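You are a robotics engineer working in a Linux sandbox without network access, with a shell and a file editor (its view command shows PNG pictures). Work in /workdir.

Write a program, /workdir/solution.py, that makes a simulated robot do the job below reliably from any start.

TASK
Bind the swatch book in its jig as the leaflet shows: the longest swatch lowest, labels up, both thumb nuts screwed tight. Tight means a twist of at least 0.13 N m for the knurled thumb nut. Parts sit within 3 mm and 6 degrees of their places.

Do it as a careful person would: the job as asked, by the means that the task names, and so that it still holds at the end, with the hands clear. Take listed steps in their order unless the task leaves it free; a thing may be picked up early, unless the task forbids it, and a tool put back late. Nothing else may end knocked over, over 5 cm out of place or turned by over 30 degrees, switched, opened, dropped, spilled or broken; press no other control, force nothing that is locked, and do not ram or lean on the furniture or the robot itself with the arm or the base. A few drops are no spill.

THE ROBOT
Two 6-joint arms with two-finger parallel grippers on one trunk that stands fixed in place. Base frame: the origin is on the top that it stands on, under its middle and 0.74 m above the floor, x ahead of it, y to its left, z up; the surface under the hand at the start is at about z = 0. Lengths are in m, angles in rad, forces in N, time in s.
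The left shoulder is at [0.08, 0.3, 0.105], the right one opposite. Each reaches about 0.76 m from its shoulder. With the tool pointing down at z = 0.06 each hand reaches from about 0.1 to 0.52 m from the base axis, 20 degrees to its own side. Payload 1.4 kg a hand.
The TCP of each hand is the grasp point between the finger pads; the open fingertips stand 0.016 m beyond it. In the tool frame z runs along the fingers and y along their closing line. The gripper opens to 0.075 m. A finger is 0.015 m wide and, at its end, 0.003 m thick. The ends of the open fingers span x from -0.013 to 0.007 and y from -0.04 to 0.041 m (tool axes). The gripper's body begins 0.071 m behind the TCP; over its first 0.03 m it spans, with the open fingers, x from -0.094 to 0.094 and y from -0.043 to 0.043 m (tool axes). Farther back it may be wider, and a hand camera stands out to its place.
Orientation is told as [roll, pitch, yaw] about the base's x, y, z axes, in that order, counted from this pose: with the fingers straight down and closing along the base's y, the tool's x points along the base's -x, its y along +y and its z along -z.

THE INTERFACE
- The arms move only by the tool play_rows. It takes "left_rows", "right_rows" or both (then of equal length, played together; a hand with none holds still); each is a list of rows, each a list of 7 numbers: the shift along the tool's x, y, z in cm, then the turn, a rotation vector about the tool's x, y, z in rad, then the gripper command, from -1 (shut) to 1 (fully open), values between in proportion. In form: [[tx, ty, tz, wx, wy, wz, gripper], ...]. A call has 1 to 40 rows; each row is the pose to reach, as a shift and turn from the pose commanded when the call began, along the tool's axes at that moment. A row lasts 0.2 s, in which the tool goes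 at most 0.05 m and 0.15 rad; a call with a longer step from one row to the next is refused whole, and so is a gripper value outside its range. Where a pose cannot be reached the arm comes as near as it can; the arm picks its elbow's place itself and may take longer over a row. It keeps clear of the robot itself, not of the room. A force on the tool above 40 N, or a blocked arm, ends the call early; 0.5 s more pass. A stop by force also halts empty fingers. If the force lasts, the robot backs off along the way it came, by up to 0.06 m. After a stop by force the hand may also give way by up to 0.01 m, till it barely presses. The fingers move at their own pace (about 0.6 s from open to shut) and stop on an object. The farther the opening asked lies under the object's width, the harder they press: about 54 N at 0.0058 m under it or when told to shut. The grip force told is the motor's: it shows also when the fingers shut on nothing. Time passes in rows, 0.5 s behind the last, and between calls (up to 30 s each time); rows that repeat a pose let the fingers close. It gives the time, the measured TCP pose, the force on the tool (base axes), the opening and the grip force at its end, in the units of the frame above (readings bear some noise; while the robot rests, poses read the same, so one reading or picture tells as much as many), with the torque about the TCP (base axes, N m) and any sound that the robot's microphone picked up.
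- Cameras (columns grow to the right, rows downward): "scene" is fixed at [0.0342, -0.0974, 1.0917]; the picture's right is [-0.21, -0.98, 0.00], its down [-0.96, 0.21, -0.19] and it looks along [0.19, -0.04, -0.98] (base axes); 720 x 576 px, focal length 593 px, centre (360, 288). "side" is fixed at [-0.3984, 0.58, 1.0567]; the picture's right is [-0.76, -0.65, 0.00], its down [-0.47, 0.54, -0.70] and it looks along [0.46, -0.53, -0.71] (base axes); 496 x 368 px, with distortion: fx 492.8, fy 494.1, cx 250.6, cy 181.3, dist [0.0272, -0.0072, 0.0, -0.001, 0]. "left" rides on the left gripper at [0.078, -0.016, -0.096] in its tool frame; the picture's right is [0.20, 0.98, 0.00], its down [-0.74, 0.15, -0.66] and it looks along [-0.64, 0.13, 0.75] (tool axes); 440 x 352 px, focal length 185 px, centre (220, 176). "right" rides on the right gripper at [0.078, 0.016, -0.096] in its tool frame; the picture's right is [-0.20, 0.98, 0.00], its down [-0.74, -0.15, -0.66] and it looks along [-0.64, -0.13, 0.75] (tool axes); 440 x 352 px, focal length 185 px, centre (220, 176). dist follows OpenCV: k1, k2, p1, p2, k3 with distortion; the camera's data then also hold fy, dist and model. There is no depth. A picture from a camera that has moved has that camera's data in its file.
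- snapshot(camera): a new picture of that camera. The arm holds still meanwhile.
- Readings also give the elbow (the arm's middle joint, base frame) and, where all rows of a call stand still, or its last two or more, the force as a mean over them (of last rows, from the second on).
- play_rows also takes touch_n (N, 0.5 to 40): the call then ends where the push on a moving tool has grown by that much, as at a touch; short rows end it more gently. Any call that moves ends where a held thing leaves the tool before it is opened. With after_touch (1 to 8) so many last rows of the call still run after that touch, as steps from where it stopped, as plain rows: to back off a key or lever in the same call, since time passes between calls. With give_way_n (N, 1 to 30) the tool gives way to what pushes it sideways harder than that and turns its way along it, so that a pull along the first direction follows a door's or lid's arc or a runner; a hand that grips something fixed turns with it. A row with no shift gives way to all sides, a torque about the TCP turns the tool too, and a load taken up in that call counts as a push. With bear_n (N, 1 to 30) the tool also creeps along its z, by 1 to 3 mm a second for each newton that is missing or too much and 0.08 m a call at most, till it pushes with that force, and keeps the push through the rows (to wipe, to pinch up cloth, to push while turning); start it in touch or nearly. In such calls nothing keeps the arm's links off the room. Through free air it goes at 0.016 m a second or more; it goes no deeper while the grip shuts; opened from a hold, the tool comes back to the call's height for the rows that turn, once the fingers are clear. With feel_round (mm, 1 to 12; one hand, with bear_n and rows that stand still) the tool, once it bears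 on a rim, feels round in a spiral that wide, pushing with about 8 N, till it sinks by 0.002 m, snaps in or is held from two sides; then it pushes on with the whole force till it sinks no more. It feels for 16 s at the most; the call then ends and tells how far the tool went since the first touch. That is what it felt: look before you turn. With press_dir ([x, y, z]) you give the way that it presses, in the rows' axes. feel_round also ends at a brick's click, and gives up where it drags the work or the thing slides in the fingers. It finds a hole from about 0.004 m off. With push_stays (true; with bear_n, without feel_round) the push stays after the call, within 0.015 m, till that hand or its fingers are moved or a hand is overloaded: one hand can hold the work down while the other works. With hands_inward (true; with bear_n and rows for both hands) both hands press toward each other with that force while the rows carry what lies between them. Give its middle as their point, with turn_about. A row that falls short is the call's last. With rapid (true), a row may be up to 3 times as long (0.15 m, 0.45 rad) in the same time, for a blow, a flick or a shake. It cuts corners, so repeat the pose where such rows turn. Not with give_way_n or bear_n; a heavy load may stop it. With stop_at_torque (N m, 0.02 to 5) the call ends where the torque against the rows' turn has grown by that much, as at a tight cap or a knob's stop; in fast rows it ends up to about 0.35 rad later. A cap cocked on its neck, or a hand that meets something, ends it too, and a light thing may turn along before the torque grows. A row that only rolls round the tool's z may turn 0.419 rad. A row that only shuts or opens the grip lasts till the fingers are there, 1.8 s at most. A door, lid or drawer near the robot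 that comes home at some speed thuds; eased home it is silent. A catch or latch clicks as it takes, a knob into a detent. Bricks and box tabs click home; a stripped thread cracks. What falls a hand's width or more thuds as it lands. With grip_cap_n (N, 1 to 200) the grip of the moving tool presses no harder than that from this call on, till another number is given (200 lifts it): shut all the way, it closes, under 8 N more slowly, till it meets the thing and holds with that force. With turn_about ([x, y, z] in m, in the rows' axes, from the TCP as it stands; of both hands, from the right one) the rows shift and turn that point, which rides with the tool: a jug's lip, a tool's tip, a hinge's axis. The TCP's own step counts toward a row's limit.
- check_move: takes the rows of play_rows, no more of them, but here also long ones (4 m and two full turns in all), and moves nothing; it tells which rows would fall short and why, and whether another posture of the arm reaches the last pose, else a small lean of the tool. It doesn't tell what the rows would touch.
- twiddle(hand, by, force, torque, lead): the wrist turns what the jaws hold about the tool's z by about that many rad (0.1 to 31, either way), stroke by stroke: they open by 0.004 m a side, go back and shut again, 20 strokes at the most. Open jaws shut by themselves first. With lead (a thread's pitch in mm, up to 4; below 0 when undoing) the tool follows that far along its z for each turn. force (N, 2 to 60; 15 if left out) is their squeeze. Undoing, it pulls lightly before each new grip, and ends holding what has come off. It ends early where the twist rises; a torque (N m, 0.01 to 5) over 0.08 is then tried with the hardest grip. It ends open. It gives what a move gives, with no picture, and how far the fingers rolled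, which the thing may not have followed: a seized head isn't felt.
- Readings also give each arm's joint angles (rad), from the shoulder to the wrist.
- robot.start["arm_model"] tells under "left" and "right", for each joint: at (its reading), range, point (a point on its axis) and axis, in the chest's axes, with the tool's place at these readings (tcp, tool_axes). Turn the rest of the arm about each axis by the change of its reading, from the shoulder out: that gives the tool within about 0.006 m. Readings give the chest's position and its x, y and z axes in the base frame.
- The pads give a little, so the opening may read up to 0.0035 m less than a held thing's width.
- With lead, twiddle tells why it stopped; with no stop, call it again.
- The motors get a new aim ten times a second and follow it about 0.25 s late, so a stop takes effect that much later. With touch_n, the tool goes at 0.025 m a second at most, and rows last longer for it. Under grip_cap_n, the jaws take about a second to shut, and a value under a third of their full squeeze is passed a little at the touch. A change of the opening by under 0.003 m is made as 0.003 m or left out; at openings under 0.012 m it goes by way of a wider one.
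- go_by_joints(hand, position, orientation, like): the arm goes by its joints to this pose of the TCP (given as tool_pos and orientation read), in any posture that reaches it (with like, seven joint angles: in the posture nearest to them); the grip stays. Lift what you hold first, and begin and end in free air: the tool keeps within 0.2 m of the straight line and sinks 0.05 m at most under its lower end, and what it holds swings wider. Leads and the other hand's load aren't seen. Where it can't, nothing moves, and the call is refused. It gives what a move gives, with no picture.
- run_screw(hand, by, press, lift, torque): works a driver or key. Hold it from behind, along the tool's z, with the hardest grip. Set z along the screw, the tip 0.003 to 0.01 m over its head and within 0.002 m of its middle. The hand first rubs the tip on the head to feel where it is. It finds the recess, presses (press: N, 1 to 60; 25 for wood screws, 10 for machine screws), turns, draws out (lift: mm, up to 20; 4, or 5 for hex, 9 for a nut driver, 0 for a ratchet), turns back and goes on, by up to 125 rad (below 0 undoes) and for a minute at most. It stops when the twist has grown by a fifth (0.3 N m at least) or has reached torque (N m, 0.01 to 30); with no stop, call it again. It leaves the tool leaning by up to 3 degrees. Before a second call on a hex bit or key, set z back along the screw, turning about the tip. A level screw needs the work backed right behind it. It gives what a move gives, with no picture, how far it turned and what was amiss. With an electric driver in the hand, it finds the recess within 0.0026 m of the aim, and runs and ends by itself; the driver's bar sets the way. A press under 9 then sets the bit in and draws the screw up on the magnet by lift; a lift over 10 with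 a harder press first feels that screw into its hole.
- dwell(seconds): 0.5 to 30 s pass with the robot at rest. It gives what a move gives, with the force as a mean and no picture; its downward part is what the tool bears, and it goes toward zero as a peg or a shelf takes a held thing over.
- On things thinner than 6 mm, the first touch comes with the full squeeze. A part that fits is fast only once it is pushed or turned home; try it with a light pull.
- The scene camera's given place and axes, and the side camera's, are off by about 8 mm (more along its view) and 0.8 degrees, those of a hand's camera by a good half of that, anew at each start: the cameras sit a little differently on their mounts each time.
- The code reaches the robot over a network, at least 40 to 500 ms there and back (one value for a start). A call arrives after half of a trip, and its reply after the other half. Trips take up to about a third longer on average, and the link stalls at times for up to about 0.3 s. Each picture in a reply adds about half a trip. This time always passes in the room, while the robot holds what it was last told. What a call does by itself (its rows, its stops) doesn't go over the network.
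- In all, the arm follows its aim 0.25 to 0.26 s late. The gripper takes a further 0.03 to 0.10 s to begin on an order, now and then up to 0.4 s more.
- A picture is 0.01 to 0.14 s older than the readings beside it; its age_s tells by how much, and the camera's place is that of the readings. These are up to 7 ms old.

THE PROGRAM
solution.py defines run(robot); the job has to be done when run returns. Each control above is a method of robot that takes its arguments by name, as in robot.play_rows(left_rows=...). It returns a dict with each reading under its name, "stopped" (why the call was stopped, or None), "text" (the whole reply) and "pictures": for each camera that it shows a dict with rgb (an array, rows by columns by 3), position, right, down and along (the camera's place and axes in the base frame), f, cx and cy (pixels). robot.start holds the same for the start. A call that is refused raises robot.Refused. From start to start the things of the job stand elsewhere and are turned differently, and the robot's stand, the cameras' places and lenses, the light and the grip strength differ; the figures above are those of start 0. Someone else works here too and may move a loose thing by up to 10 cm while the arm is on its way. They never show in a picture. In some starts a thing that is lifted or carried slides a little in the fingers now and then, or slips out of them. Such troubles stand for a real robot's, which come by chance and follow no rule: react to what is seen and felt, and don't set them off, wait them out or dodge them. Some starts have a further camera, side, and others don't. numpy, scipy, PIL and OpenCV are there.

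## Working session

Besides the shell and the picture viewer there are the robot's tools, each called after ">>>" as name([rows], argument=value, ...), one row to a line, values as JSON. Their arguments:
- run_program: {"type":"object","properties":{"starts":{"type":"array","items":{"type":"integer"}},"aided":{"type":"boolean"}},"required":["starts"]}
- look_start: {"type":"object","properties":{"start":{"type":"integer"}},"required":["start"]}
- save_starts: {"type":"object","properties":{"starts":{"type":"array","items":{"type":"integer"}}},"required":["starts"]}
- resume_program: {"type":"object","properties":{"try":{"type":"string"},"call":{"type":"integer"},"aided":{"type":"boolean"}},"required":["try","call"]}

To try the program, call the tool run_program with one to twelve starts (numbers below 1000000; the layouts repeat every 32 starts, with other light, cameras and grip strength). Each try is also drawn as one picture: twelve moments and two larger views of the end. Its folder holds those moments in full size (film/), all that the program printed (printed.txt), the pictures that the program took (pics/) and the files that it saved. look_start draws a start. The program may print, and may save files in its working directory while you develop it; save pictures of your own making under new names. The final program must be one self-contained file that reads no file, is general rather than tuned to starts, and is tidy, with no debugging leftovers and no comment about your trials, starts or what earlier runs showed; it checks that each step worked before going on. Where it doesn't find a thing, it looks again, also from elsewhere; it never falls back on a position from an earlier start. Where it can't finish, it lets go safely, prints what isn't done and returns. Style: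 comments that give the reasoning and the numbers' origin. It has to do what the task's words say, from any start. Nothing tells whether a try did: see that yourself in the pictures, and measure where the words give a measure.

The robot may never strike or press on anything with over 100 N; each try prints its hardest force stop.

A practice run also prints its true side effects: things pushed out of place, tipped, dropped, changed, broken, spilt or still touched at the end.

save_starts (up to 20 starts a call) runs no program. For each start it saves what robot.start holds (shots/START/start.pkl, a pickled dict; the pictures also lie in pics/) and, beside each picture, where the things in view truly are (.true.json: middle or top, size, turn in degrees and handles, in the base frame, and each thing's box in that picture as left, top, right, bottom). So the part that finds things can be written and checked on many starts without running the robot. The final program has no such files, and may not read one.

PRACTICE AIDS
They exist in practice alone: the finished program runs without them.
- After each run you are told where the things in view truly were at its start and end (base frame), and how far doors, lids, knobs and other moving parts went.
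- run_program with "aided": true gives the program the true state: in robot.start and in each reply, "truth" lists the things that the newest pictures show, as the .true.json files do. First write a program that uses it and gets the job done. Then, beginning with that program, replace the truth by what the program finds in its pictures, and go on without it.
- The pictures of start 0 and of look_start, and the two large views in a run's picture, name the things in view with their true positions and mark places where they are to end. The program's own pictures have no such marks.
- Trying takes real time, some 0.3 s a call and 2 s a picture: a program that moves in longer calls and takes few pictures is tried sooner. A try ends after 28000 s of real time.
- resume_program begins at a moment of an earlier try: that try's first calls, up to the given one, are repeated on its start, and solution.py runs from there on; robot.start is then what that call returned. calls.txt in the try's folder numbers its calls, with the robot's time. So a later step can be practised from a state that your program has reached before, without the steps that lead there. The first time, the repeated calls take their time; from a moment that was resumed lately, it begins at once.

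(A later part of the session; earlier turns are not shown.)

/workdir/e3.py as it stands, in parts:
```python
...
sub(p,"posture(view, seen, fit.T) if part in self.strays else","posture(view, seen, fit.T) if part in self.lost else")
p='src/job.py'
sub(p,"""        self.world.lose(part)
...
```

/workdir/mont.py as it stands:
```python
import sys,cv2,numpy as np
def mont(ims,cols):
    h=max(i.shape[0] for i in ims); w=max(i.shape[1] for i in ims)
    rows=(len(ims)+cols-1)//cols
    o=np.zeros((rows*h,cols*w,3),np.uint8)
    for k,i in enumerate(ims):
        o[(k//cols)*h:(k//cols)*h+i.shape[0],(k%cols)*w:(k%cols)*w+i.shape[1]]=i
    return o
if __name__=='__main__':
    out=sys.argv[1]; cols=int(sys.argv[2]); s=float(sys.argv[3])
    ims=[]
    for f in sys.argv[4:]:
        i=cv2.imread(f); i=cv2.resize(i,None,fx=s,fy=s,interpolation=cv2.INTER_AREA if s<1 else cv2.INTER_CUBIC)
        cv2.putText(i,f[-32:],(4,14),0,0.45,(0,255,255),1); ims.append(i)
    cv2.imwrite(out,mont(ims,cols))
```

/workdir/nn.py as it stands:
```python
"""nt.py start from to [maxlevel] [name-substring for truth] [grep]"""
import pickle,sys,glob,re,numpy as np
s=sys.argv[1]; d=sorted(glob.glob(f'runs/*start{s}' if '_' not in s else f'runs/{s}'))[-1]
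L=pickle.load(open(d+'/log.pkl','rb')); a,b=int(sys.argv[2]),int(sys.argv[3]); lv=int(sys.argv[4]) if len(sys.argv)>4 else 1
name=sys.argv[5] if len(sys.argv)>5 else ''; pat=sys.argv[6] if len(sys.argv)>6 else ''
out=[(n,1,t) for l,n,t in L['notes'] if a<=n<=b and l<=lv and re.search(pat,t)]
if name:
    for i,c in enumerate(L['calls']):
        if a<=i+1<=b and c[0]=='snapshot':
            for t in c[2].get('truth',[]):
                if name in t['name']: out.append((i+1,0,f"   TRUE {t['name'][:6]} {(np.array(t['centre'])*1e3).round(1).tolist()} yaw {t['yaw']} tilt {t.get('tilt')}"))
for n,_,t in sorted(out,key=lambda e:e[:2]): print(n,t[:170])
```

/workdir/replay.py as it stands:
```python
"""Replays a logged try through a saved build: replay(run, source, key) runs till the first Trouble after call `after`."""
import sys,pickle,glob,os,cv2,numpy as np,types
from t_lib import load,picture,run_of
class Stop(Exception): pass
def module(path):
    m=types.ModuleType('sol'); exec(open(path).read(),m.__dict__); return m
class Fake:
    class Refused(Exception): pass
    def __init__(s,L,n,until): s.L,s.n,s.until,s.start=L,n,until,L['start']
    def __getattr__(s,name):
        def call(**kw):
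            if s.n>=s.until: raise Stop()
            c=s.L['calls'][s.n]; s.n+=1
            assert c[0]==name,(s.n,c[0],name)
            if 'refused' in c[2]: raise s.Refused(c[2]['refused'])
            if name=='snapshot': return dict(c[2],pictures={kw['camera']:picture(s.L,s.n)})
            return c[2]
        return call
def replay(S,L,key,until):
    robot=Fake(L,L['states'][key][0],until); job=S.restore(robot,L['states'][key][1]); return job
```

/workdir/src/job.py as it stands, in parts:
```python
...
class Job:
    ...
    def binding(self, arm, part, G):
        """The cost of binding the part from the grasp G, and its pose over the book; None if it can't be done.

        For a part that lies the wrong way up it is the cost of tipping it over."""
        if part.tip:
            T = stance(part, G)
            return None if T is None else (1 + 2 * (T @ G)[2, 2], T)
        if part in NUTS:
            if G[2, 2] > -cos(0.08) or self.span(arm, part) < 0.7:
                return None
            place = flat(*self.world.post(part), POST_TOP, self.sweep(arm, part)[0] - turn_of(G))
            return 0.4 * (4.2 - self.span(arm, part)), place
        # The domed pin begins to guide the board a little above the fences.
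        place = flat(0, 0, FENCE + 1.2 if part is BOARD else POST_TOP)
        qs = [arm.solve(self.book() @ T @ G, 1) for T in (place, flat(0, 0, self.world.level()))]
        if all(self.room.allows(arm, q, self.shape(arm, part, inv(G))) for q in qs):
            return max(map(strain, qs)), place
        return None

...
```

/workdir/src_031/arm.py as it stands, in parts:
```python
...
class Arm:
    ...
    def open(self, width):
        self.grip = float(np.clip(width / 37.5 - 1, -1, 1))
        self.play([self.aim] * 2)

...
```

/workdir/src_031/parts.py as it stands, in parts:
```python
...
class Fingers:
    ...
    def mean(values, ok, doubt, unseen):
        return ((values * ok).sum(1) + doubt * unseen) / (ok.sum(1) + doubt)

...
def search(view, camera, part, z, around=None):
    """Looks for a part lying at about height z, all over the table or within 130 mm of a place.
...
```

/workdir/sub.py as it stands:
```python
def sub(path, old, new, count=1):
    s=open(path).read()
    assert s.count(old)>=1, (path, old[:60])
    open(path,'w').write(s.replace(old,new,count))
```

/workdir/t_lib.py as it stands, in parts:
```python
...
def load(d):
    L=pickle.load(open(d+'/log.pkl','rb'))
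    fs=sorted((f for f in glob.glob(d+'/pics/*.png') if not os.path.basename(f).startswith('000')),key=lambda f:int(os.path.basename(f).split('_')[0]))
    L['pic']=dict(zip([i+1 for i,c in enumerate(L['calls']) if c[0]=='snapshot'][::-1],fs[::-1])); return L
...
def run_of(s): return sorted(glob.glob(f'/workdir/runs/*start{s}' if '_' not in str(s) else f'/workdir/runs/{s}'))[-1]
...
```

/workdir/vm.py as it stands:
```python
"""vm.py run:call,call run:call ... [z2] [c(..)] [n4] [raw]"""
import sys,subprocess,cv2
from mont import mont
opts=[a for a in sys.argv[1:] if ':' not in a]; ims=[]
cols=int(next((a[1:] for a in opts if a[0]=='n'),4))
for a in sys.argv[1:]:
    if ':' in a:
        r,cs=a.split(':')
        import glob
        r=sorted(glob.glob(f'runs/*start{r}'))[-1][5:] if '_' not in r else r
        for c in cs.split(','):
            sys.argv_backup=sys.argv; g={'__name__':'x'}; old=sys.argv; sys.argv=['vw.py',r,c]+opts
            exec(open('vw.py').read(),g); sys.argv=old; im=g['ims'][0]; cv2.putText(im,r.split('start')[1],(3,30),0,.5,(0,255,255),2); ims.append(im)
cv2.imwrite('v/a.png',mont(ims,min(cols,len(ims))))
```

```bash
cd /workdir && python nn.py 031_start1002 104 160 2 "" "go|nudge|trim|enter|MISS" | cut -c1-170; python - <<'E'
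from replay import *
np.set_printoptions(precision=3,suppress=True,linewidth=200)
L=load(run_of('031_start1002'))
print(L['calls'][113][2]['right_joint angles'], L['calls'][113][2]['right_tool_pos'])
E
```

```text
104   trim [1.52 0.71 1.51 1.36] h 10.7
105    nudge [11.0 4.2 15.2] came [-2.3 3.1 5.4 9.6 3.6 14.3] kick [30.0 30.0 30.0]
105   trim [-0.23 -0.52 -0.23 -0.47] h 7.6
106    nudge [-3.9 0.00 0.00] came [-0.35 2.3 -4.9 -1.06 -1.17 -0.26] kick [30.0 30.0 30.0]
106   trim [0.18 0.06 0.18 0.10] h 7.6
107   trim [0.32 0.63 0.32 0.67] h 8.3
108    nudge [4.0 -0.00 0.00] came [-1.23 0.83 -1.44 6.9 -0.22 -0.03] kick [32.0 30.0 30.0]
108   trim [-0.50 -0.49 -0.50 -0.45] h 8.1
109    nudge [-4.5 -0.00 0.00] came [-1.00 9.4 -19.3 3.4 0.07 0.20] kick [34.0 30.0 30.0]
109   trim [0.92 1.52 0.92 1.56] h 8.7
110    nudge [7.2 -0.00 0.00] came [-0.11 -4.0 3.4 10.7 -0.12 -0.22] kick [27.9 30.0 30.0]
110   trim [-1.14 -1.35 -1.14 -1.31] h 10.6
111    nudge [-8.7 -0.00 0.00] came [3.2 -5.4 10.4 -10.7 -0.29 0.03] kick [42.0 30.0 30.0]
111   trim [-0.73 -0.76 -0.74 -0.72] h 10.6
112    nudge [-3.9 -0.00 0.00] came [-1.68 0.13 -0.14 -5.2 2.2 0.28] kick [39.3 30.0 30.0]
112   trim [0.00 0.38 0.00 0.43] h 10.7
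113    nudge [3.4 -4.7 0.00] came [-0.22 -0.23 0.21 1.41 -4.0 -0.47] kick [22.9 30.0 30.0]
113   trim [-0.05 0.11 -0.05 0.15] h 10.8
114    go [0.00 38.5 0.00 0.00 0.00 0.00] miss [-0.40 -9.2 -18.5 10.8 -1.05 0.17] lead [-1.18 6.4 -12.0 2.1 -0.08 -3.0]
114   enter 0.00 0.00 depth -0.11 at [1.02 0.63 0.11 0.16 0.40 0.08] F [-4.6 -6.8 -2.6]
115   enter 0.00 0.00 depth -1.37 at [1.61 -4.7 1.37 -1.73 -0.61 -0.30] F [-0.20 1.00 1.50]
116    go [0.00 25.9 0.00 0.00 0.00 0.00] miss [-0.80 -19.5 -12.2 6.1 -1.65 -0.17] lead [-1.18 6.4 -12.0 2.1 -0.08 -3.0]
116   enter 0.00 0.00 depth -0.17 at [2.2 -4.4 0.17 -2.0 -0.61 -0.33] F [-3.6 -6.4 -0.50]
117   enter 0.00 0.00 depth 0.44 at [3.4 -4.2 -0.44 -2.7 -0.67 -0.69] F [-8.2 -11.0 -3.2]
119   enter 0.00 0.00 depth 0.37 at [3.4 -4.2 -0.37 -2.6 -0.69 -0.69] F [-7.5 -10.6 -2.3]
119 MISS black swatch 0.00 0.00
120    go [0.00 -14.9 0.00 0.00 0.00 0.00] miss [-1.80 19.3 -45.7 10.3 1.10 0.39] lead [-1.18 -5.6 -12.0 2.1 -0.08 -3.0]
121    go [-0.69 -38.7 82.9 -45.1 21.6 -3.5] miss [0.29 5.1 20.2 -0.31 -9.4 -4.6] lead [-1.18 -25.0 30.2 -14.6 17.6 -17.4]
122   trim [-0.47 -4.8 -0.47 -4.9] h 0.15
123    go [0.00 -13.9 0.00 0.00 0.00 0.00] miss [-0.68 17.8 -10.0 4.9 2.2 -0.18] lead [-1.18 -28.5 10.1 -7.2 3.2 -1.38]
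123   trim [0.02 -4.0 0.02 -4.1] h -0.30
124    go [0.00 -14.8 0.00 0.00 0.00 0.00] miss [-0.91 11.9 3.1 -1.53 -0.05 0.21] lead [-1.18 -46.3 21.3 -7.2 3.2 -1.38]
124   trim [0.05 -4.7 0.05 -4.8] h 1.41
125    go [0.00 -11.1 0.00 0.00 0.00 0.00] miss [-0.65 0.33 8.8 -5.7 1.36 -0.16] lead [-1.18 -48.9 21.3 -7.2 3.2 -1.38]
125   trim [0.05 -4.8 0.05 -4.9] h 4.4
126    nudge [-15.1 15.6 -0.00] came [1.11 7.0 -13.7 -0.60 14.8 -0.15] kick [37.5 30.7 30.0]
126   trim [-0.50 -0.92 -0.50 -0.93] h 3.4
127    nudge [-4.1 0.00 0.00] came [-0.79 -7.9 15.5 -13.0 1.21 -0.04] kick [45.5 31.0 30.0]
127   trim [-0.46 -0.46 -0.46 -0.46] h 4.5
128    nudge [-2.5 -0.00 0.00] came [0.70 2.2 -5.1 2.8 0.67 0.28] kick [37.5 31.0 30.0]
128   trim [-0.20 0.11 -0.20 0.12] h 3.6
129   trim [-0.22 0.28 -0.22 0.31] h 3.7
130    go [0.00 23.1 0.00 0.00 0.00 0.00] miss [1.50 -24.0 3.7 -1.09 -1.78 -0.13] lead [-1.18 -17.9 17.5 0.62 3.2 -1.38]
130   enter 1.50 0.00 depth -3.4 at [1.46 -0.09 3.4 1.38 0.50 0.08] F [1.80 4.7 2.0]
131   enter 1.50 0.00 depth -0.65 at [0.90 -5.1 0.65 -0.90 0.55 -0.21] F [0.70 1.20 1.70]
132    go [0.00 24.4 0.00 0.00 0.00 0.00] miss [0.48 -27.5 7.2 -3.8 -3.4 -1.84] lead [-1.18 -17.9 17.5 0.62 3.2 -1.38]
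132   enter 1.50 0.00 depth -1.02 at [1.10 -5.8 1.02 -1.07 0.27 -0.28] F [1.90 3.6 2.7]
133   enter 1.50 0.00 depth 0.76 at [3.1 -8.9 -0.76 -2.9 -0.65 -0.63] F [-0.40 0.00 1.10]
135   enter 1.50 0.00 depth 0.67 at [3.1 -8.9 -0.67 -2.9 -0.71 -0.63] F [0.10 0.00 1.30]
135 MISS black swatch 1.50 0.00
136    go [0.00 -15.7 0.00 0.00 0.00 0.00] miss [1.00 8.6 10.5 -6.3 -1.86 -0.38] lead [-1.18 -32.7 17.5 0.62 3.2 -1.38]
137    go [8.7 -2.7 -17.2 -8.1 21.9 7.0] miss [1.06 6.9 -2.7 14.6 4.3 -1.45] lead [6.4 -38.7 -0.02 3.2 24.2 11.4]
138   trim [-0.59 -3.3 -0.59 -3.3] h 2.6
139    nudge [-13.6 7.6 0.00] came [-3.2 -7.8 16.2 -38.8 6.7 -1.85] kick [45.0 31.9 30.0]
139   trim [2.3 2.8 2.3 2.8] h 4.1
140    nudge [16.0 0.00 0.00] came [-1.73 0.16 10.8 -5.9 2.3 1.74] kick [25.7 31.0 30.0]
140   trim [1.67 2.7 1.67 2.8] h 1.07
141    go [0.00 -11.7 0.00 0.00 0.00 0.00] miss [0.64 7.1 -7.4 -1.36 -0.52 -0.03] lead [-1.56 -30.5 -19.4 -9.4 1.70 -0.87]
141   trim [2.8 4.3 2.8 4.4] h 6.0
142    nudge [16.0 -5.1 0.00] came [0.01 0.62 -2.0 13.5 -4.7 0.08] kick [33.7 31.0 30.0]
142   trim [1.28 1.84 1.28 1.91] h 5.4
143    nudge [9.1 -0.00 0.00] came [0.41 0.13 -0.09 4.7 -0.13 -0.06] kick [37.2 31.6 30.0]
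143   trim [0.62 0.87 0.62 0.94] h 5.1
144    nudge [4.5 -0.00 0.00] came [0.03 1.89 -4.7 3.8 -0.17 -0.38] kick [43.4 31.6 30.0]
144   trim [0.56 0.74 0.56 0.81] h 4.4
145    nudge [4.0 -0.00 0.00] came [-1.28 2.4 -5.6 10.4 0.18 0.09] kick [44.5 31.6 30.0]
145   trim [-0.40 -0.60 -0.40 -0.54] h 4.5
146    nudge [-4.5 -0.00 0.00] came [-0.51 -5.6 10.6 -24.1 -0.16 0.23] kick [37.0 31.6 30.0]
146   trim [1.80 2.5 1.80 2.6] h 6.1
147    nudge [14.4 -0.00 0.00] came [0.43 2.3 -5.1 10.3 0.27 0.02] kick [36.5 31.6 30.0]
147   trim [1.09 1.49 1.09 1.56] h 5.0
148    nudge [7.6 -0.00 0.00] came [0.35 -2.7 5.1 3.9 -0.10 -0.01] kick [42.2 31.6 30.0]
149   trim [0.07 -0.46 0.07 -0.41] h 6.0
150    nudge [-3.0 5.0 0.00] came [-0.44 1.32 -3.5 -16.1 6.9 -0.06] kick [29.0 33.2 30.0]
150   trim [2.4 3.9 2.4 3.9] h 6.1
151    nudge [16.0 -5.7 0.00] came [-0.39 0.10 -1.74 10.2 -2.3 -0.10] kick [47.4 31.6 30.0]
151   trim [1.15 2.1 1.15 2.2] h 6.1
152    nudge [9.7 -3.3 0.00] came [-0.09 -2.3 3.1 5.1 -1.77 -0.04] kick [55.4 36.5 30.0]
152   trim [0.00 0.32 0.00 0.39] h 7.0
153    nudge [1.33 -1.30 0.00] came [0.01 1.24 -3.1 3.3 -1.35 -0.14] kick [60.0 38.6 30.0]
153   trim [0.20 0.18 0.20 0.24] h 6.6
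154    go [0.00 29.5 0.00 0.00 0.00 0.00] miss [0.50 -28.2 1.72 -8.9 -1.55 0.25] lead [-1.56 -13.4 -13.5 -9.4 1.70 -0.87]
154   enter -1.50 0.00 depth -4.7 at [0.50 1.62 4.7 1.94 -0.50 0.11] F [0.80 2.0 2.6]
155   enter -1.50 0.00 depth -5.6 at [3.0 0.34 5.6 0.94 -1.58 -0.54] F [-6.8 -10.8 -4.2]
156    go [0.00 34.7 0.00 0.00 0.00 0.00] miss [0.37 -41.2 12.3 -7.0 -2.4 0.35] lead [-1.56 -13.4 -13.5 -9.4 1.70 -0.87]
156   enter -1.50 0.00 depth -6.7 at [2.9 -0.49 6.7 1.00 -1.89 -0.62] F [-3.5 -4.3 -1.40]
157   enter -1.50 0.00 depth -6.8 at [7.2 0.79 6.8 0.79 -3.5 -1.19] F [-5.8 -9.1 -2.8]
159   enter -1.50 0.00 depth -6.8 at [7.4 0.81 6.8 0.80 -3.5 -1.22] F [-6.5 -9.1 -3.7]
159 MISS black swatch -1.50 0.00
160    go [0.00 0.58 0.00 0.00 0.00 0.00] miss [-1.77 -5.2 3.9 -5.5 -1.33 0.16] lead [-1.56 -19.4 -13.5 -9.4 1.70 -0.87]
[0.956, 0.934, 0.0, 0.628, 1.447, 1.848, 0.845] [0.3483, 0.0841, 0.0797]
```

```bash
cd /workdir && cat > t_missq.py <<'E'
import pickle,glob,re,numpy as np,sys
np.set_printoptions(precision=2,suppress=True,linewidth=200)
rows=[]
for d in sorted(glob.glob('runs/0[2-9]*')):
    if d[5:8] in ('020','021','022','023') or not glob.glob(d+'/log.pkl'): continue
    L=pickle.load(open(d+'/log.pkl','rb')); cur=None
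    for l,n,t in L['notes']:
        if t.startswith('PICK') and 'flip' in t: cur=dict(d=d[5:],part=t.split()[1],arm='left' if ' left ' in t else 'right',miss=0,q=None,n=n,cost=float(re.search(r'cost ([\d.]+)',t)[1]),g=t.split('G')[1])
        elif cur and (t.startswith('  enter') or t.startswith('  on top')) and cur['q'] is None:
            cur['q']=np.array(L['calls'][n-1][2][cur['arm']+'_joint angles']); rows.append(cur)
        elif cur and t.startswith('MISS'): cur['miss']+=1
pickle.dump(rows,open('missq.pkl','wb'))
E_=np.array([r['q'][3]-np.pi/2 for r in rows]); M=np.array([r['miss'] for r in rows]); W=np.array([r['q'][4] for r in rows])
for a,b in zip([-2,-.95,-.9,-.85,-.8,-.72,-.6,-.4,-.2,0,.3],[-.95,-.9,-.85,-.8,-.72,-.6,-.4,-.2,0,.3,2]):
    k=(E_>=a)&(E_<b); print(a,b,k.sum(),'share',(M[k]>0).mean().round(2) if k.any() else 0,sorted(M[k][M[k]>0].tolist()))
for r in rows:
    if r['miss']>1: print(r['d'],r['part'],r['arm'],r['miss'],r['cost'],r['g'],(r['q'][3]-np.pi/2).round(2),r['q'][4])
E
python t_missq.py
```

```text
Traceback (most recent call last):
  File "/workdir/t_missq.py", line 8, in <module>
    if t.startswith('PICK') and 'flip' in t: cur=dict(d=d[5:],part=t.split()[1],arm='left' if ' left ' in t else 'right',miss=0,q=None,n=n,cost=float(re.search(r'cost ([\d.]+)',t)[1]),g=t.split('G')[1])
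                                                                                                                                                      ~~~~~~~~~~~~~~~~~~~~~~~~~~~~~^^^
TypeError: 'NoneType' object is not subscriptable
```

```bash
cd /workdir && sed -i "s/r'cost (\[\\\\d.\]+)'/r'cost (-?[\\\\d.]+)'/" t_missq.py && python t_missq.py
```

```text
-2 -0.95 0 share 0 []
-0.95 -0.9 2 share 1.0 [2, 12]
-0.9 -0.85 1 share 0.0 []
-0.85 -0.8 3 share 0.33 [14]
-0.8 -0.72 4 share 0.0 []
-0.72 -0.6 7 share 0.14 [1]
-0.6 -0.4 33 share 0.09 [1, 2, 7]
-0.4 -0.2 83 share 0.08 [1, 1, 1, 1, 1, 1, 4]
-0.2 0 71 share 0.07 [1, 1, 1, 1, 7]
0 0.3 188 share 0.09 [1, 1, 1, 1, 1, 1, 3, 4, 4, 5, 7, 13, 14, 14, 14, 14]
0.3 2 58 share 0.14 [1, 1, 1, 2, 2, 3, 7, 14]
024_start86 black right 4 0.0  0.00 -0.00 flip False 0.14 1.136
024_start86 first right 3 -0.0  0.00 -0.00 flip False 0.49 1.122
024_start92 yellow right 2 2.4  -2.1 -10.0 flip False -0.9 1.323
024_start93 back left 2 0.1  -40.0 -0.00 flip False 0.4 0.995
024_start95 binding right 4 0.24  -2.1 -10.0 flip False -0.24 1.129
030_start112 back right 7 2.0  -37.9 10.0 flip False 0.07 1.159
030_start267 black right 7 0.33  0.00 -0.00 flip False -0.48 1.379
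030_start298 back left 14 0.1  -40.0 -0.00 flip False 0.14 1.094
030_start298 back left 3 0.1  -40.0 -0.00 flip False 0.15 1.093
030_start298 back left 2 2.1  -44.1 -20.0 flip False 0.46 0.761
030_start298 back left 14 3.3  -60.0 -0.00 flip False 0.21 1.086
030_start298 back left 14 6.4  -57.9 10.0 flip False 0.07 1.241
030_start298 back left 7 6.8  -46.0 -30.0 flip False 0.61 0.59
030_start298 back left 13 0.1  -40.0 -0.00 flip False 0.15 1.089
030_start298 back left 4 1.86  -22.1 -10.0 flip False 0.23 0.937
030_start298 back left 14 0.1  -40.0 -0.00 flip False 0.14 1.098
030_start298 back left 7 1.87  -17.9 10.0 flip False -0.14 1.321
030_start298 back left 14 2.1  -62.1 -10.0 flip False 0.38 0.918
031_start1002 black right 12 2.0  -4.1 -20.0 flip False -0.94 1.447
031_start246 black right 5 0.0  0.00 -0.00 flip False 0.14 1.152
031_start298 yellow right 14 2.8  -4.1 -20.0 flip False -0.85 1.386
031_start298 binding right 2 2.3  -6.0 -30.0 flip False -0.53 1.133
```

```bash
cd /workdir && python nn.py 031_start246 80 215 1 "" "PICK|PUT|MISS|enter|posts|slid|TROUBLE|held|in place" | cut -c1-120 | head -70; python nn.py 031_start246 110 215 0 "b" "zzz" | grep -E "back b|black" | awk '{printf "%s %s %s%s%s %s %s | ", $1,$3,$(NF-6),$(NF-5),$(NF-4),$(NF-2),$NF} END{print ""}'
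```

```text
88   held [-38.8 -0.01 16.2] [-0.55 0.48 -0.12] 1.16
93   held [-38.7 -0.02 16.2] [-0.42 0.54 -0.11] 0.79
101   enter 0.00 0.00 depth 4.8 at [0.85 0.06 -5.4 -1.58 1.47 0.06] F [-4.0 -1.80 1.90]
102   held [-38.4 -0.10 15.9] [-0.48 0.58 -0.01] 9.1
103   enter 0.00 0.00 depth 4.6 at [0.53 0.01 -5.2 -1.53 1.57 -0.02] F [-4.1 -2.3 0.90]
103 MISS back board 0.00 0.00
106   held [-38.5 -0.07 16.1] [-0.39 1.39 -0.04] 12.3
110   held [-38.5 -0.08 16.3] [-0.27 1.53 -0.03] 4.8
114   enter 1.50 0.00 depth 6.2 at [0.39 -0.23 -7.6 -0.57 3.5 -0.33] F [-3.1 -1.90 1.40]
115   slid 296.8
115   held [-32.4 0.76 13.3] [0.43 -5.8 -1.81] 29.1
116   enter 1.50 0.00 depth 6.2 at [-5.4 0.64 -4.6 -1.24 -3.9 1.41] F [-3.5 -2.5 1.50]
117 PUT back board [-4.1 0.52 3.8 -0.38 0.88 0.96]
122   in place back board off [-0.85 -0.48 -0.09 -0.11 0.30 0.14]
122   posts 0.73 1.40 [-0.38 0.21 -0.01 -0.00 -0.00 -0.13]
122 PICK black swatch right cost 0.00 G 0.00 -0.00 flip False
127   posts 0.28 2.9 [-0.36 0.24 -0.01 -0.00 -0.00 -0.12]
129   posts 0.44 3.5 [-0.37 0.25 -0.01 -0.00 -0.00 -0.11]
143   held [-0.46 -0.00 12.8] [-0.72 -0.46 0.36] 0.38
148   held [-0.60 -0.02 12.9] [-0.79 -0.21 0.40] 1.70
152   held [-0.54 -0.01 12.9] [-0.80 -0.30 0.41] 0.24
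154   enter 0.00 0.00 depth 1.01 at [0.37 0.28 -1.01 0.84 1.88 -0.42] F [-7.1 -2.6 3.6]
155   enter 0.00 0.00 depth 0.81 at [0.41 0.70 -0.81 0.91 2.3 -1.04] F [-6.5 -2.2 4.9]
156   enter 0.00 0.00 depth 0.91 at [0.66 0.59 -0.91 0.76 2.9 -1.13] F [-6.3 -0.40 7.5]
157   enter 0.00 0.00 depth 0.52 at [0.36 1.32 -0.52 0.90 3.8 -1.56] F [-4.5 -1.70 7.1]
158   held [-0.50 0.00 12.8] [-0.76 -0.96 0.43] 3.8
159   enter 0.00 0.00 depth 0.55 at [0.33 1.31 -0.55 0.90 3.2 -1.55] F [-3.6 -1.40 7.1]
159 MISS black swatch 0.00 0.00
162   held [-0.71 -0.00 12.9] [-0.74 -0.99 0.44] 3.4
164   enter 1.50 0.00 depth 1.05 at [1.14 -0.05 -1.05 0.32 1.63 0.16] F [-6.7 -2.3 3.4]
165   enter 1.50 0.00 depth 0.88 at [0.84 0.24 -0.88 0.45 1.95 -0.20] F [-2.8 -1.70 4.0]
166   enter 1.50 0.00 depth 1.02 at [1.16 -0.06 -1.02 0.41 2.6 -0.27] F [-6.7 -0.50 7.5]
167   enter 1.50 0.00 depth 0.67 at [1.01 0.18 -0.67 0.68 3.5 -0.51] F [-3.7 -0.20 6.2]
168   held [-0.75 -0.01 12.9] [-0.72 -1.27 0.44] 1.38
169   enter 1.50 0.00 depth 0.80 at [1.05 0.17 -0.80 0.65 3.2 -0.51] F [-2.7 -1.20 6.5]
169 MISS black swatch 1.50 0.00
172   held [-0.72 -0.01 12.9] [-0.69 -1.49 0.44] 0.61
174   enter -1.50 0.00 depth 1.02 at [-0.79 -0.04 -1.02 0.54 0.25 0.22] F [-4.2 -2.1 5.3]
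175   enter -1.50 0.00 depth 0.97 at [-1.18 0.47 -0.97 0.73 0.85 0.04] F [-3.4 -1.80 5.0]
176   enter -1.50 0.00 depth 1.06 at [-0.77 0.16 -1.06 0.46 1.73 -0.11] F [-6.8 -1.70 7.2]
177   enter -1.50 0.00 depth 0.68 at [-1.47 1.24 -0.68 0.85 2.7 -0.40] F [-5.2 -2.4 6.8]
178   held [-0.74 -0.01 12.9] [-0.68 -1.58 0.44] 0.14
179   enter -1.50 0.00 depth 0.91 at [-1.42 1.16 -0.91 0.91 2.7 -0.42] F [-4.5 -2.3 6.1]
179 MISS black swatch -1.50 0.00
182   held [-0.70 -0.01 12.9] [-0.65 -1.77 0.43] 0.84
183   enter 0.75 -1.30 depth 0.93 at [1.05 -1.64 -0.93 -0.08 0.69 -0.31] F [-6.3 -2.6 4.2]
184   enter 0.75 -1.30 depth 0.90 at [0.58 -1.19 -0.90 0.00 1.23 -0.61] F [-5.0 -1.80 3.5]
185   enter 0.75 -1.30 depth 0.91 at [1.04 -1.52 -0.91 -0.26 2.1 -0.80] F [-6.1 -0.80 6.7]
186   enter 0.75 -1.30 depth 0.82 at [0.18 -0.87 -0.82 0.10 3.0 -1.29] F [-5.3 -2.2 5.0]
187   held [-0.80 -0.01 13.0] [-0.66 -1.78 0.42] 1.87
188   enter 0.75 -1.30 depth 0.96 at [0.31 -0.83 -0.96 0.12 3.0 -1.29] F [-5.2 -1.40 5.0]
188 MISS black swatch 0.75 -1.30
191   held [-0.74 -0.01 13.0] [-0.63 -1.96 0.41] 0.74
193   enter -0.75 -1.30 depth 1.21 at [-0.18 -0.73 -1.21 1.48 0.69 -0.04] F [-6.4 -1.40 5.0]
194   enter -0.75 -1.30 depth 0.95 at [-0.68 -0.34 -0.95 1.48 1.41 -0.38] F [-6.0 -2.2 4.0]
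195   enter -0.75 -1.30 depth 1.05 at [-0.44 -0.05 -1.05 1.34 2.2 -0.38] F [-5.8 -2.0 6.1]
196   enter -0.75 -1.30 depth 0.69 at [-0.81 -0.00 -0.69 1.28 3.1 -0.83] F [-3.8 -1.80 5.1]
197   held [-0.78 -0.01 13.0] [-0.63 -2.1 0.40] 0.52
198   enter -0.75 -1.30 depth 0.67 at [-0.68 0.06 -0.67 1.31 2.9 -0.82] F [-3.3 -1.30 6.1]
198 MISS black swatch -0.75 -1.30
201   held [-0.80 -0.01 13.0] [-0.64 -2.2 0.39] 0.16
207   enter 0.75 1.30 depth 1.27 at [1.30 1.07 -1.27 0.25 1.09 -0.28] F [-4.3 -0.10 4.1]
208   enter 0.75 1.30 depth 9.2 at [0.51 -0.71 -9.2 -1.63 3.7 -0.98] F [-5.0 -2.6 -0.60]
209   held [-1.13 -0.02 13.1] [-0.66 -1.98 0.41] 7.0
210   enter 0.75 1.30 depth 9.8 at [0.85 -0.73 -9.8 -1.65 4.1 -0.99] F [-5.7 -2.1 1.00]
211 PUT black swatch [0.46 -1.31 -0.06 -0.34 0.14 -0.40]
110 back [304.0,-200.0,50.0] -90.0 2 | 110 black [261.0,-471.0,14.0] -86.0 0 | 115 back [302.0,-199.0,35.0] -90.0 0 | 115 black [261.0,-471.0,14.0] -86.0 0 | 122 back [302.0,-200.0,35.0] -90.0 0 | 122 black [261.0,-471.0,14.0] -86.0 0 | 127 back [302.0,-200.0,35.0] -90.0 0 | 127 black [261.0,-471.0,14.0] -86.0 0 | 129 back [302.0,-200.0,35.0] -90.0 0 | 129 black [261.0,-471.0,14.0] -86.0 0 | 134 back [302.0,-200.0,35.0] -90.0 0 | 134 black [261.0,-471.0,14.0] -86.0 0 | 136 back [302.0,-200.0,35.0] -90.0 0 | 136 black [261.0,-471.0,14.0] -86.0 0 | 138 back [302.0,-200.0,35.0] -90.0 0 | 138 black [261.0,-471.0,14.0] -86.0 0 | 140 back [302.0,-200.0,35.0] -90.0 0 | 140 black [261.0,-471.0,14.0] -86.0 0 | 143 back [302.0,-200.0,35.0] -90.0 0 | 143 black [261.0,-471.0,14.0] -86.0 0 | 148 back [302.0,-200.0,35.0] -90.0 0 | 148 black [293.0,-201.0,67.0] -90.0 1 | 152 back [302.0,-200.0,35.0] -90.0 0 | 152 black [291.0,-200.0,68.0] -90.0 1 | 158 back [302.0,-200.0,35.0] -90.0 0 | 158 black [290.0,-197.0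,63.0] -91.0 1 | 162 back [302.0,-200.0,35.0] -90.0 0 | 162 black [293.0,-199.0,66.0] -90.0 2 | 168 back [302.0,-200.0,35.0] -90.0 0 | 168 black [291.0,-199.0,63.0] -90.0 1 | 172 back [302.0,-200.0,35.0] -90.0 0 | 172 black [289.0,-200.0,67.0] -90.0 2 | 178 back [302.0,-200.0,35.0] -90.0 0 | 178 black [289.0,-199.0,63.0] -91.0 1 | 182 back [302.0,-200.0,35.0] -90.0 0 | 182 black [292.0,-201.0,67.0] -90.0 2 | 187 back [302.0,-200.0,35.0] -90.0 0 | 187 black [291.0,-200.0,63.0] -91.0 1 | 191 back [302.0,-200.0,35.0] -90.0 0 | 191 black [290.0,-201.0,68.0] -91.0 2 | 197 back [302.0,-200.0,35.0] -90.0 0 | 197 black [289.0,-199.0,63.0] -91.0 1 | 201 back [302.0,-200.0,35.0] -90.0 0 | 201 black [292.0,-198.0,68.0] -90.0 2 | 209 back [301.0,-201.0,35.0] -90.0 0 | 209 black [291.0,-201.0,54.0] -91.0 2 | 
```

```bash
cd /workdir && python - <<'E'
from sub import sub
sub('src/job.py',"""            return max(map(strain, qs)), place
""","""            # With the elbow nearly straight the arm can't land a part to a millimetre: the other arm had better take it.
            return max(map(strain, qs)) + 3 * (qs[0][2] < -0.78), place
""")
E
python nn.py 031_start1003 60 125 1 "board" "PICK|PUT|MISS|enter|slid|TROUBLE|held|in place|scene" | cut -c1-130 | head -50; python nn.py 031_start267 1 40 1 "" "PICK|PUT|MISS|TROUBLE|scene.*white"; python nn.py 031_start246 1 40 1 "" "PICK|PUT|MISS|TROUBLE|scene.*board"
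```

```text
60    TRUE back b [390.0, 260.0, 25.0] yaw -13.0 tilt 0
60   held [-39.1 -0.09 16.2] [-0.19 -0.10 0.46] 0.49
65    TRUE back b [303.0, -2.0, 52.0] yaw -90.0 tilt 2
65   held [-38.7 -0.12 16.0] [-0.17 -0.09 0.46] 1.72
69    TRUE back b [301.0, -1.0, 52.0] yaw -90.0 tilt 1
69   held [-38.5 -0.12 16.0] [-0.24 -0.05 0.46] 0.54
71   enter 0.00 0.00 depth 5.0 at [0.17 0.22 -5.5 0.70 1.42 -0.46] F [-3.3 2.6 0.20]
72    TRUE back b [302.0, 0.0, 37.0] yaw -90.0 tilt 1
72   held [-38.5 -0.12 16.0] [-0.24 -0.05 0.46] 0.51
73   enter 0.00 0.00 depth 5.2 at [0.29 0.43 -5.8 0.75 1.48 -0.41] F [-3.1 4.2 0.80]
74 PUT back board [1.13 -0.15 -0.82 0.13 0.68 -0.15]
79    TRUE back b [301.0, 0.0, 35.0] yaw -90.0 tilt 0
79   in place back board off [0.20 -0.44 0.27 -0.82 -2.8 -1.23]
79 TROUBLE the back board is not to be seen in its place
84    TRUE back b [301.0, 0.0, 35.0] yaw -90.0 tilt 0
84   in place back board off [1.02 -0.08 0.28 -0.97 -1.16 -0.55]
84 PICK black swatch right cost 0.34 G -2.1 -10.0 flip False
93    TRUE back b [301.0, 0.0, 35.0] yaw -90.0 tilt 0
95    TRUE back b [301.0, 0.0, 35.0] yaw -90.0 tilt 0
100    TRUE back b [301.0, 0.0, 35.0] yaw -90.0 tilt 0
102    TRUE back b [301.0, 0.0, 35.0] yaw -90.0 tilt 0
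104    TRUE back b [301.0, 0.0, 35.0] yaw -90.0 tilt 0
107    TRUE back b [301.0, 0.0, 35.0] yaw -90.0 tilt 0
107   held [1.97 0.09 15.1] [-0.21 18.1 0.90] 1.22
112    TRUE back b [301.0, 0.0, 35.0] yaw -90.0 tilt 0
112   held [1.86 0.05 15.0] [-0.27 18.4 1.02] 1.75
114    TRUE back b [301.0, 0.0, 35.0] yaw -90.0 tilt 0
114   held [1.93 -0.00 15.0] [-0.26 18.4 1.08] 1.49
118   enter 0.00 0.00 depth 1.32 at [0.90 -0.50 -1.32 0.45 0.32 0.24] F [-3.7 -3.3 1.70]
119   enter 0.00 0.00 depth 5.1 at [2.2 -1.70 -5.1 -0.78 0.15 -0.78] F [-0.80 0.10 0.50]
120    TRUE back b [302.0, -1.0, 35.0] yaw -90.0 tilt 0
120   held [2.0 0.01 14.7] [-0.28 17.7 1.08] 12.3
121   enter 0.00 0.00 depth 4.8 at [2.3 -1.41 -4.8 -0.63 -0.75 -0.74] F [0.80 0.40 1.50]
122 PUT black swatch [0.49 0.84 4.2 0.69 -0.89 -0.42]
12 scene scene white swatch 0.89 [278.5 71.7 7.0] -3.0
13 TROUBLE there is no room to lay down the white swatch
14 PICK white swatch left cost 3.1 G 0.00 0.00 slant False tip False spot [360.0 460.0 -0.79]
12 scene scene back board 0.81 [412.6 64.9 -0.00] -3.1
13 PICK back board left cost 4.7 G -37.9 10.0 slant False tip False spot [340.0 -20.0 2.6]
21 TROUBLE the left arm cannot take up the pose
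27 PICK back board left cost 6.1 G -34.0 30.0 slant False tip False spot [340.0 40.0 1.57]
```

```bash
cd /workdir && cat build.py; python build.py resume 031_start1004 12
```

```text
import sys
MODS=('base','view','parts','belief','arm','room','eyes','job')
def source(dev=True):
    s=''.join(open(f'/workdir/src/{n}.py').read() for n in MODS+(('dev',) if dev else ()))
    return s if dev else ''.join(l for l in s.splitlines(True) if not l.rstrip().endswith('# dev'))
if __name__=='__main__':
    s=source('final' not in sys.argv)
    if 'resume' in sys.argv:
        import pickle,zlib,base64
        k=sys.argv.index('resume'); key=sys.argv[k+2]
        call,blob=pickle.load(open(f'runs/{sys.argv[k+1]}/log.pkl','rb'))['states'][int(key) if key.isdigit() else key]
        s+=f"import zlib, base64\nBLOB = base64.b64decode({base64.b64encode(blob)!r})\nBASE[0] = {call}\ndef real_run(robot):\n    job = restore(robot, BLOB); print(job.work()); [job.park(a) for a in job.arms]\n"
        print('resume at call',call)
    for extra in sys.argv[1:]:
        if extra.endswith('.py'): s+=open(extra).read()
    compile(s,'solution.py','exec'); open('/workdir/solution.py','w').write(s); print(len(s.splitlines()),'lines')
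resume at call 671
2341 lines
```

>>> resume_program(try="031_start1004", call=671, aided=true)

```text
start 1004: the program ran to its end; ended at 1719 s after 189 calls; force stops 0; side effects: none; picture: runs/032_start1004/film.png
truly, at the start (base frame, m): back board middle [0.372, 0.198, 0.025], turned -154.0 degrees; black swatch card middle [0.255, -0.273, 0.014], turned -85.0 degrees; blue swatch card middle [0.198, 0.212, 0.014], turned -86.0 degrees; green swatch card middle [0.186, 0.382, 0.014], turned -86.0 degrees; red swatch card middle [0.24, -0.103, 0.014], turned -85.0 degrees; orange swatch card middle [0.192, 0.297, 0.014], turned -86.0 degrees; yellow swatch card middle [0.262, -0.358, 0.014], turned -85.0 degrees; pink swatch card middle [0.204, 0.127, 0.014], turned -86.0 degrees; white swatch card middle [0.435, -0.344, 0.002], turned 2.0 degrees; header card middle [0.404, -0.14, 0.014], turned -84.0 degrees; binding strip middle [0.413, -0.22, 0.014], turned -84.0 degrees; knurled thumb nut middle [0.128, -0.255, 0.007], turned 152.0 degrees; knurled thumb nut middle [0.402, -0.419, 0.007], turned 72.0 degrees; ribbed rest middle [0.408, -0.175, 0.006], turned -84.0 degrees; ribbed rest middle [0.251, -0.228, 0.006], turned -85.0 degrees; ribbed rest middle [0.195, 0.252, 0.006], turned -86.0 degrees
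truly, at the end (base frame, m): back board middle [0.301, 0.0, 0.035], turned -90.0 degrees; black swatch card middle [0.291, 0.0, 0.016], turned -90.0 degrees; blue swatch card middle [0.297, 0.0, 0.02], turned -91.0 degrees; green swatch card middle [0.303, 0.001, 0.024], turned -91.0 degrees; red swatch card middle [0.309, 0.0, 0.028], turned -91.0 degrees; orange swatch card middle [0.315, 0.0, 0.032], turned -91.0 degrees; yellow swatch card middle [0.321, 0.0, 0.036], turned -91.0 degrees; pink swatch card middle [0.327, 0.0, 0.04], turned -91.0 degrees; white swatch card middle [0.333, 0.0, 0.044], turned -91.0 degrees; header card middle [0.342, -0.001, 0.047], turned -91.0 degrees; binding strip middle [0.341, -0.001, 0.051], turned -91.0 degrees; knurled thumb nut middle [0.365, -0.001, 0.059], turned 87.0 degrees; knurled thumb nut middle [0.32, 0.0, 0.059], turned 170.0 degrees
None
calls 189 troubles 0 []
```

```bash
cd /workdir && python nn.py 032_start1004 0 45 1 "knurl" "" | grep -v "320.0, 0.0, 59" | cut -c1-150 | head -60; python vm.py 032_start1004:$(python - <<'E'
from t_lib import *
L=load(run_of('032_start1004')); print(','.join(map(str,sorted(L['pic'])[1:7])))
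E
) n3
```

```text
6    TRUE knurle [128.0, -255.0, 7.0] yaw 152.0 tilt 0
6 PICK second thumb nut right cost 6.0 G 6.0 30.0 slant True tip False spot [320.0 140.0 -0.79]
12    TRUE knurle [128.0, -255.0, 7.0] yaw 152.0 tilt 0
12   find second thumb nut score 0.86 0.86 agree 1.00 1.00 off [-0.84 -0.49 1.37 0.01 0.09 -0.02]
14    TRUE knurle [128.0, -255.0, 7.0] yaw 152.0 tilt 0
14   find second thumb nut score 0.86 0.86 agree 0.93 0.93 off [-0.05 0.22 1.14 -0.00 0.08 -0.02]
16    TRUE knurle [128.0, -255.0, 7.0] yaw 152.0 tilt 0
16   find second thumb nut score 0.87 0.87 agree 1.00 1.00 off [-1.30 -0.10 2.1 0.00 0.13 -0.02]
16   trim [7.5 3.2] h 17.3
17   trim [-4.9 -1.40] h 20.0
18   trim [-5.0 -1.44] h 20.2
19   trim [-3.9 -0.93] h 19.7
20   trim [-1.88 -0.17] h 19.6
21   trim [-0.48 0.37] h 19.1
22    TRUE knurle [128.0, -255.0, 7.0] yaw 152.0 tilt 0
22   find second thumb nut score 0.87 0.87 agree 0.95 0.95 off [-0.55 0.52 1.96 0.01 0.10 -0.02]
22   trim [0.51 0.60] h 18.7
24   down, short 1.88
25   shut 18.5 21.7
26    TRUE knurle [125.0, -254.0, 8.0] yaw 141.0 tilt 10
26   find second thumb nut score 0.82 0.78 agree 0.44 0.29 off [-1.40 -0.15 0.08 0.07 -0.67 -0.02]
26   held [-5.3 -0.00 21.2] [-0.06 -53.7 -0.02] 6.0
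30    TRUE knurle [335.0, 145.0, 95.0] yaw 96.0 tilt 5
30   find second thumb nut score 0.71 0.64 agree 0.31 0.24 off [-1.25 -0.11 -0.23 0.03 -1.66 -0.00]
30   held [-5.3 -0.00 21.2] [-0.06 -53.7 -0.02] 6.0
34   laid [314.7 137.3 -0.54] depth 4.9
36 PICK second thumb nut left cost 0.13 G 0.00 -0.00 flip False
```

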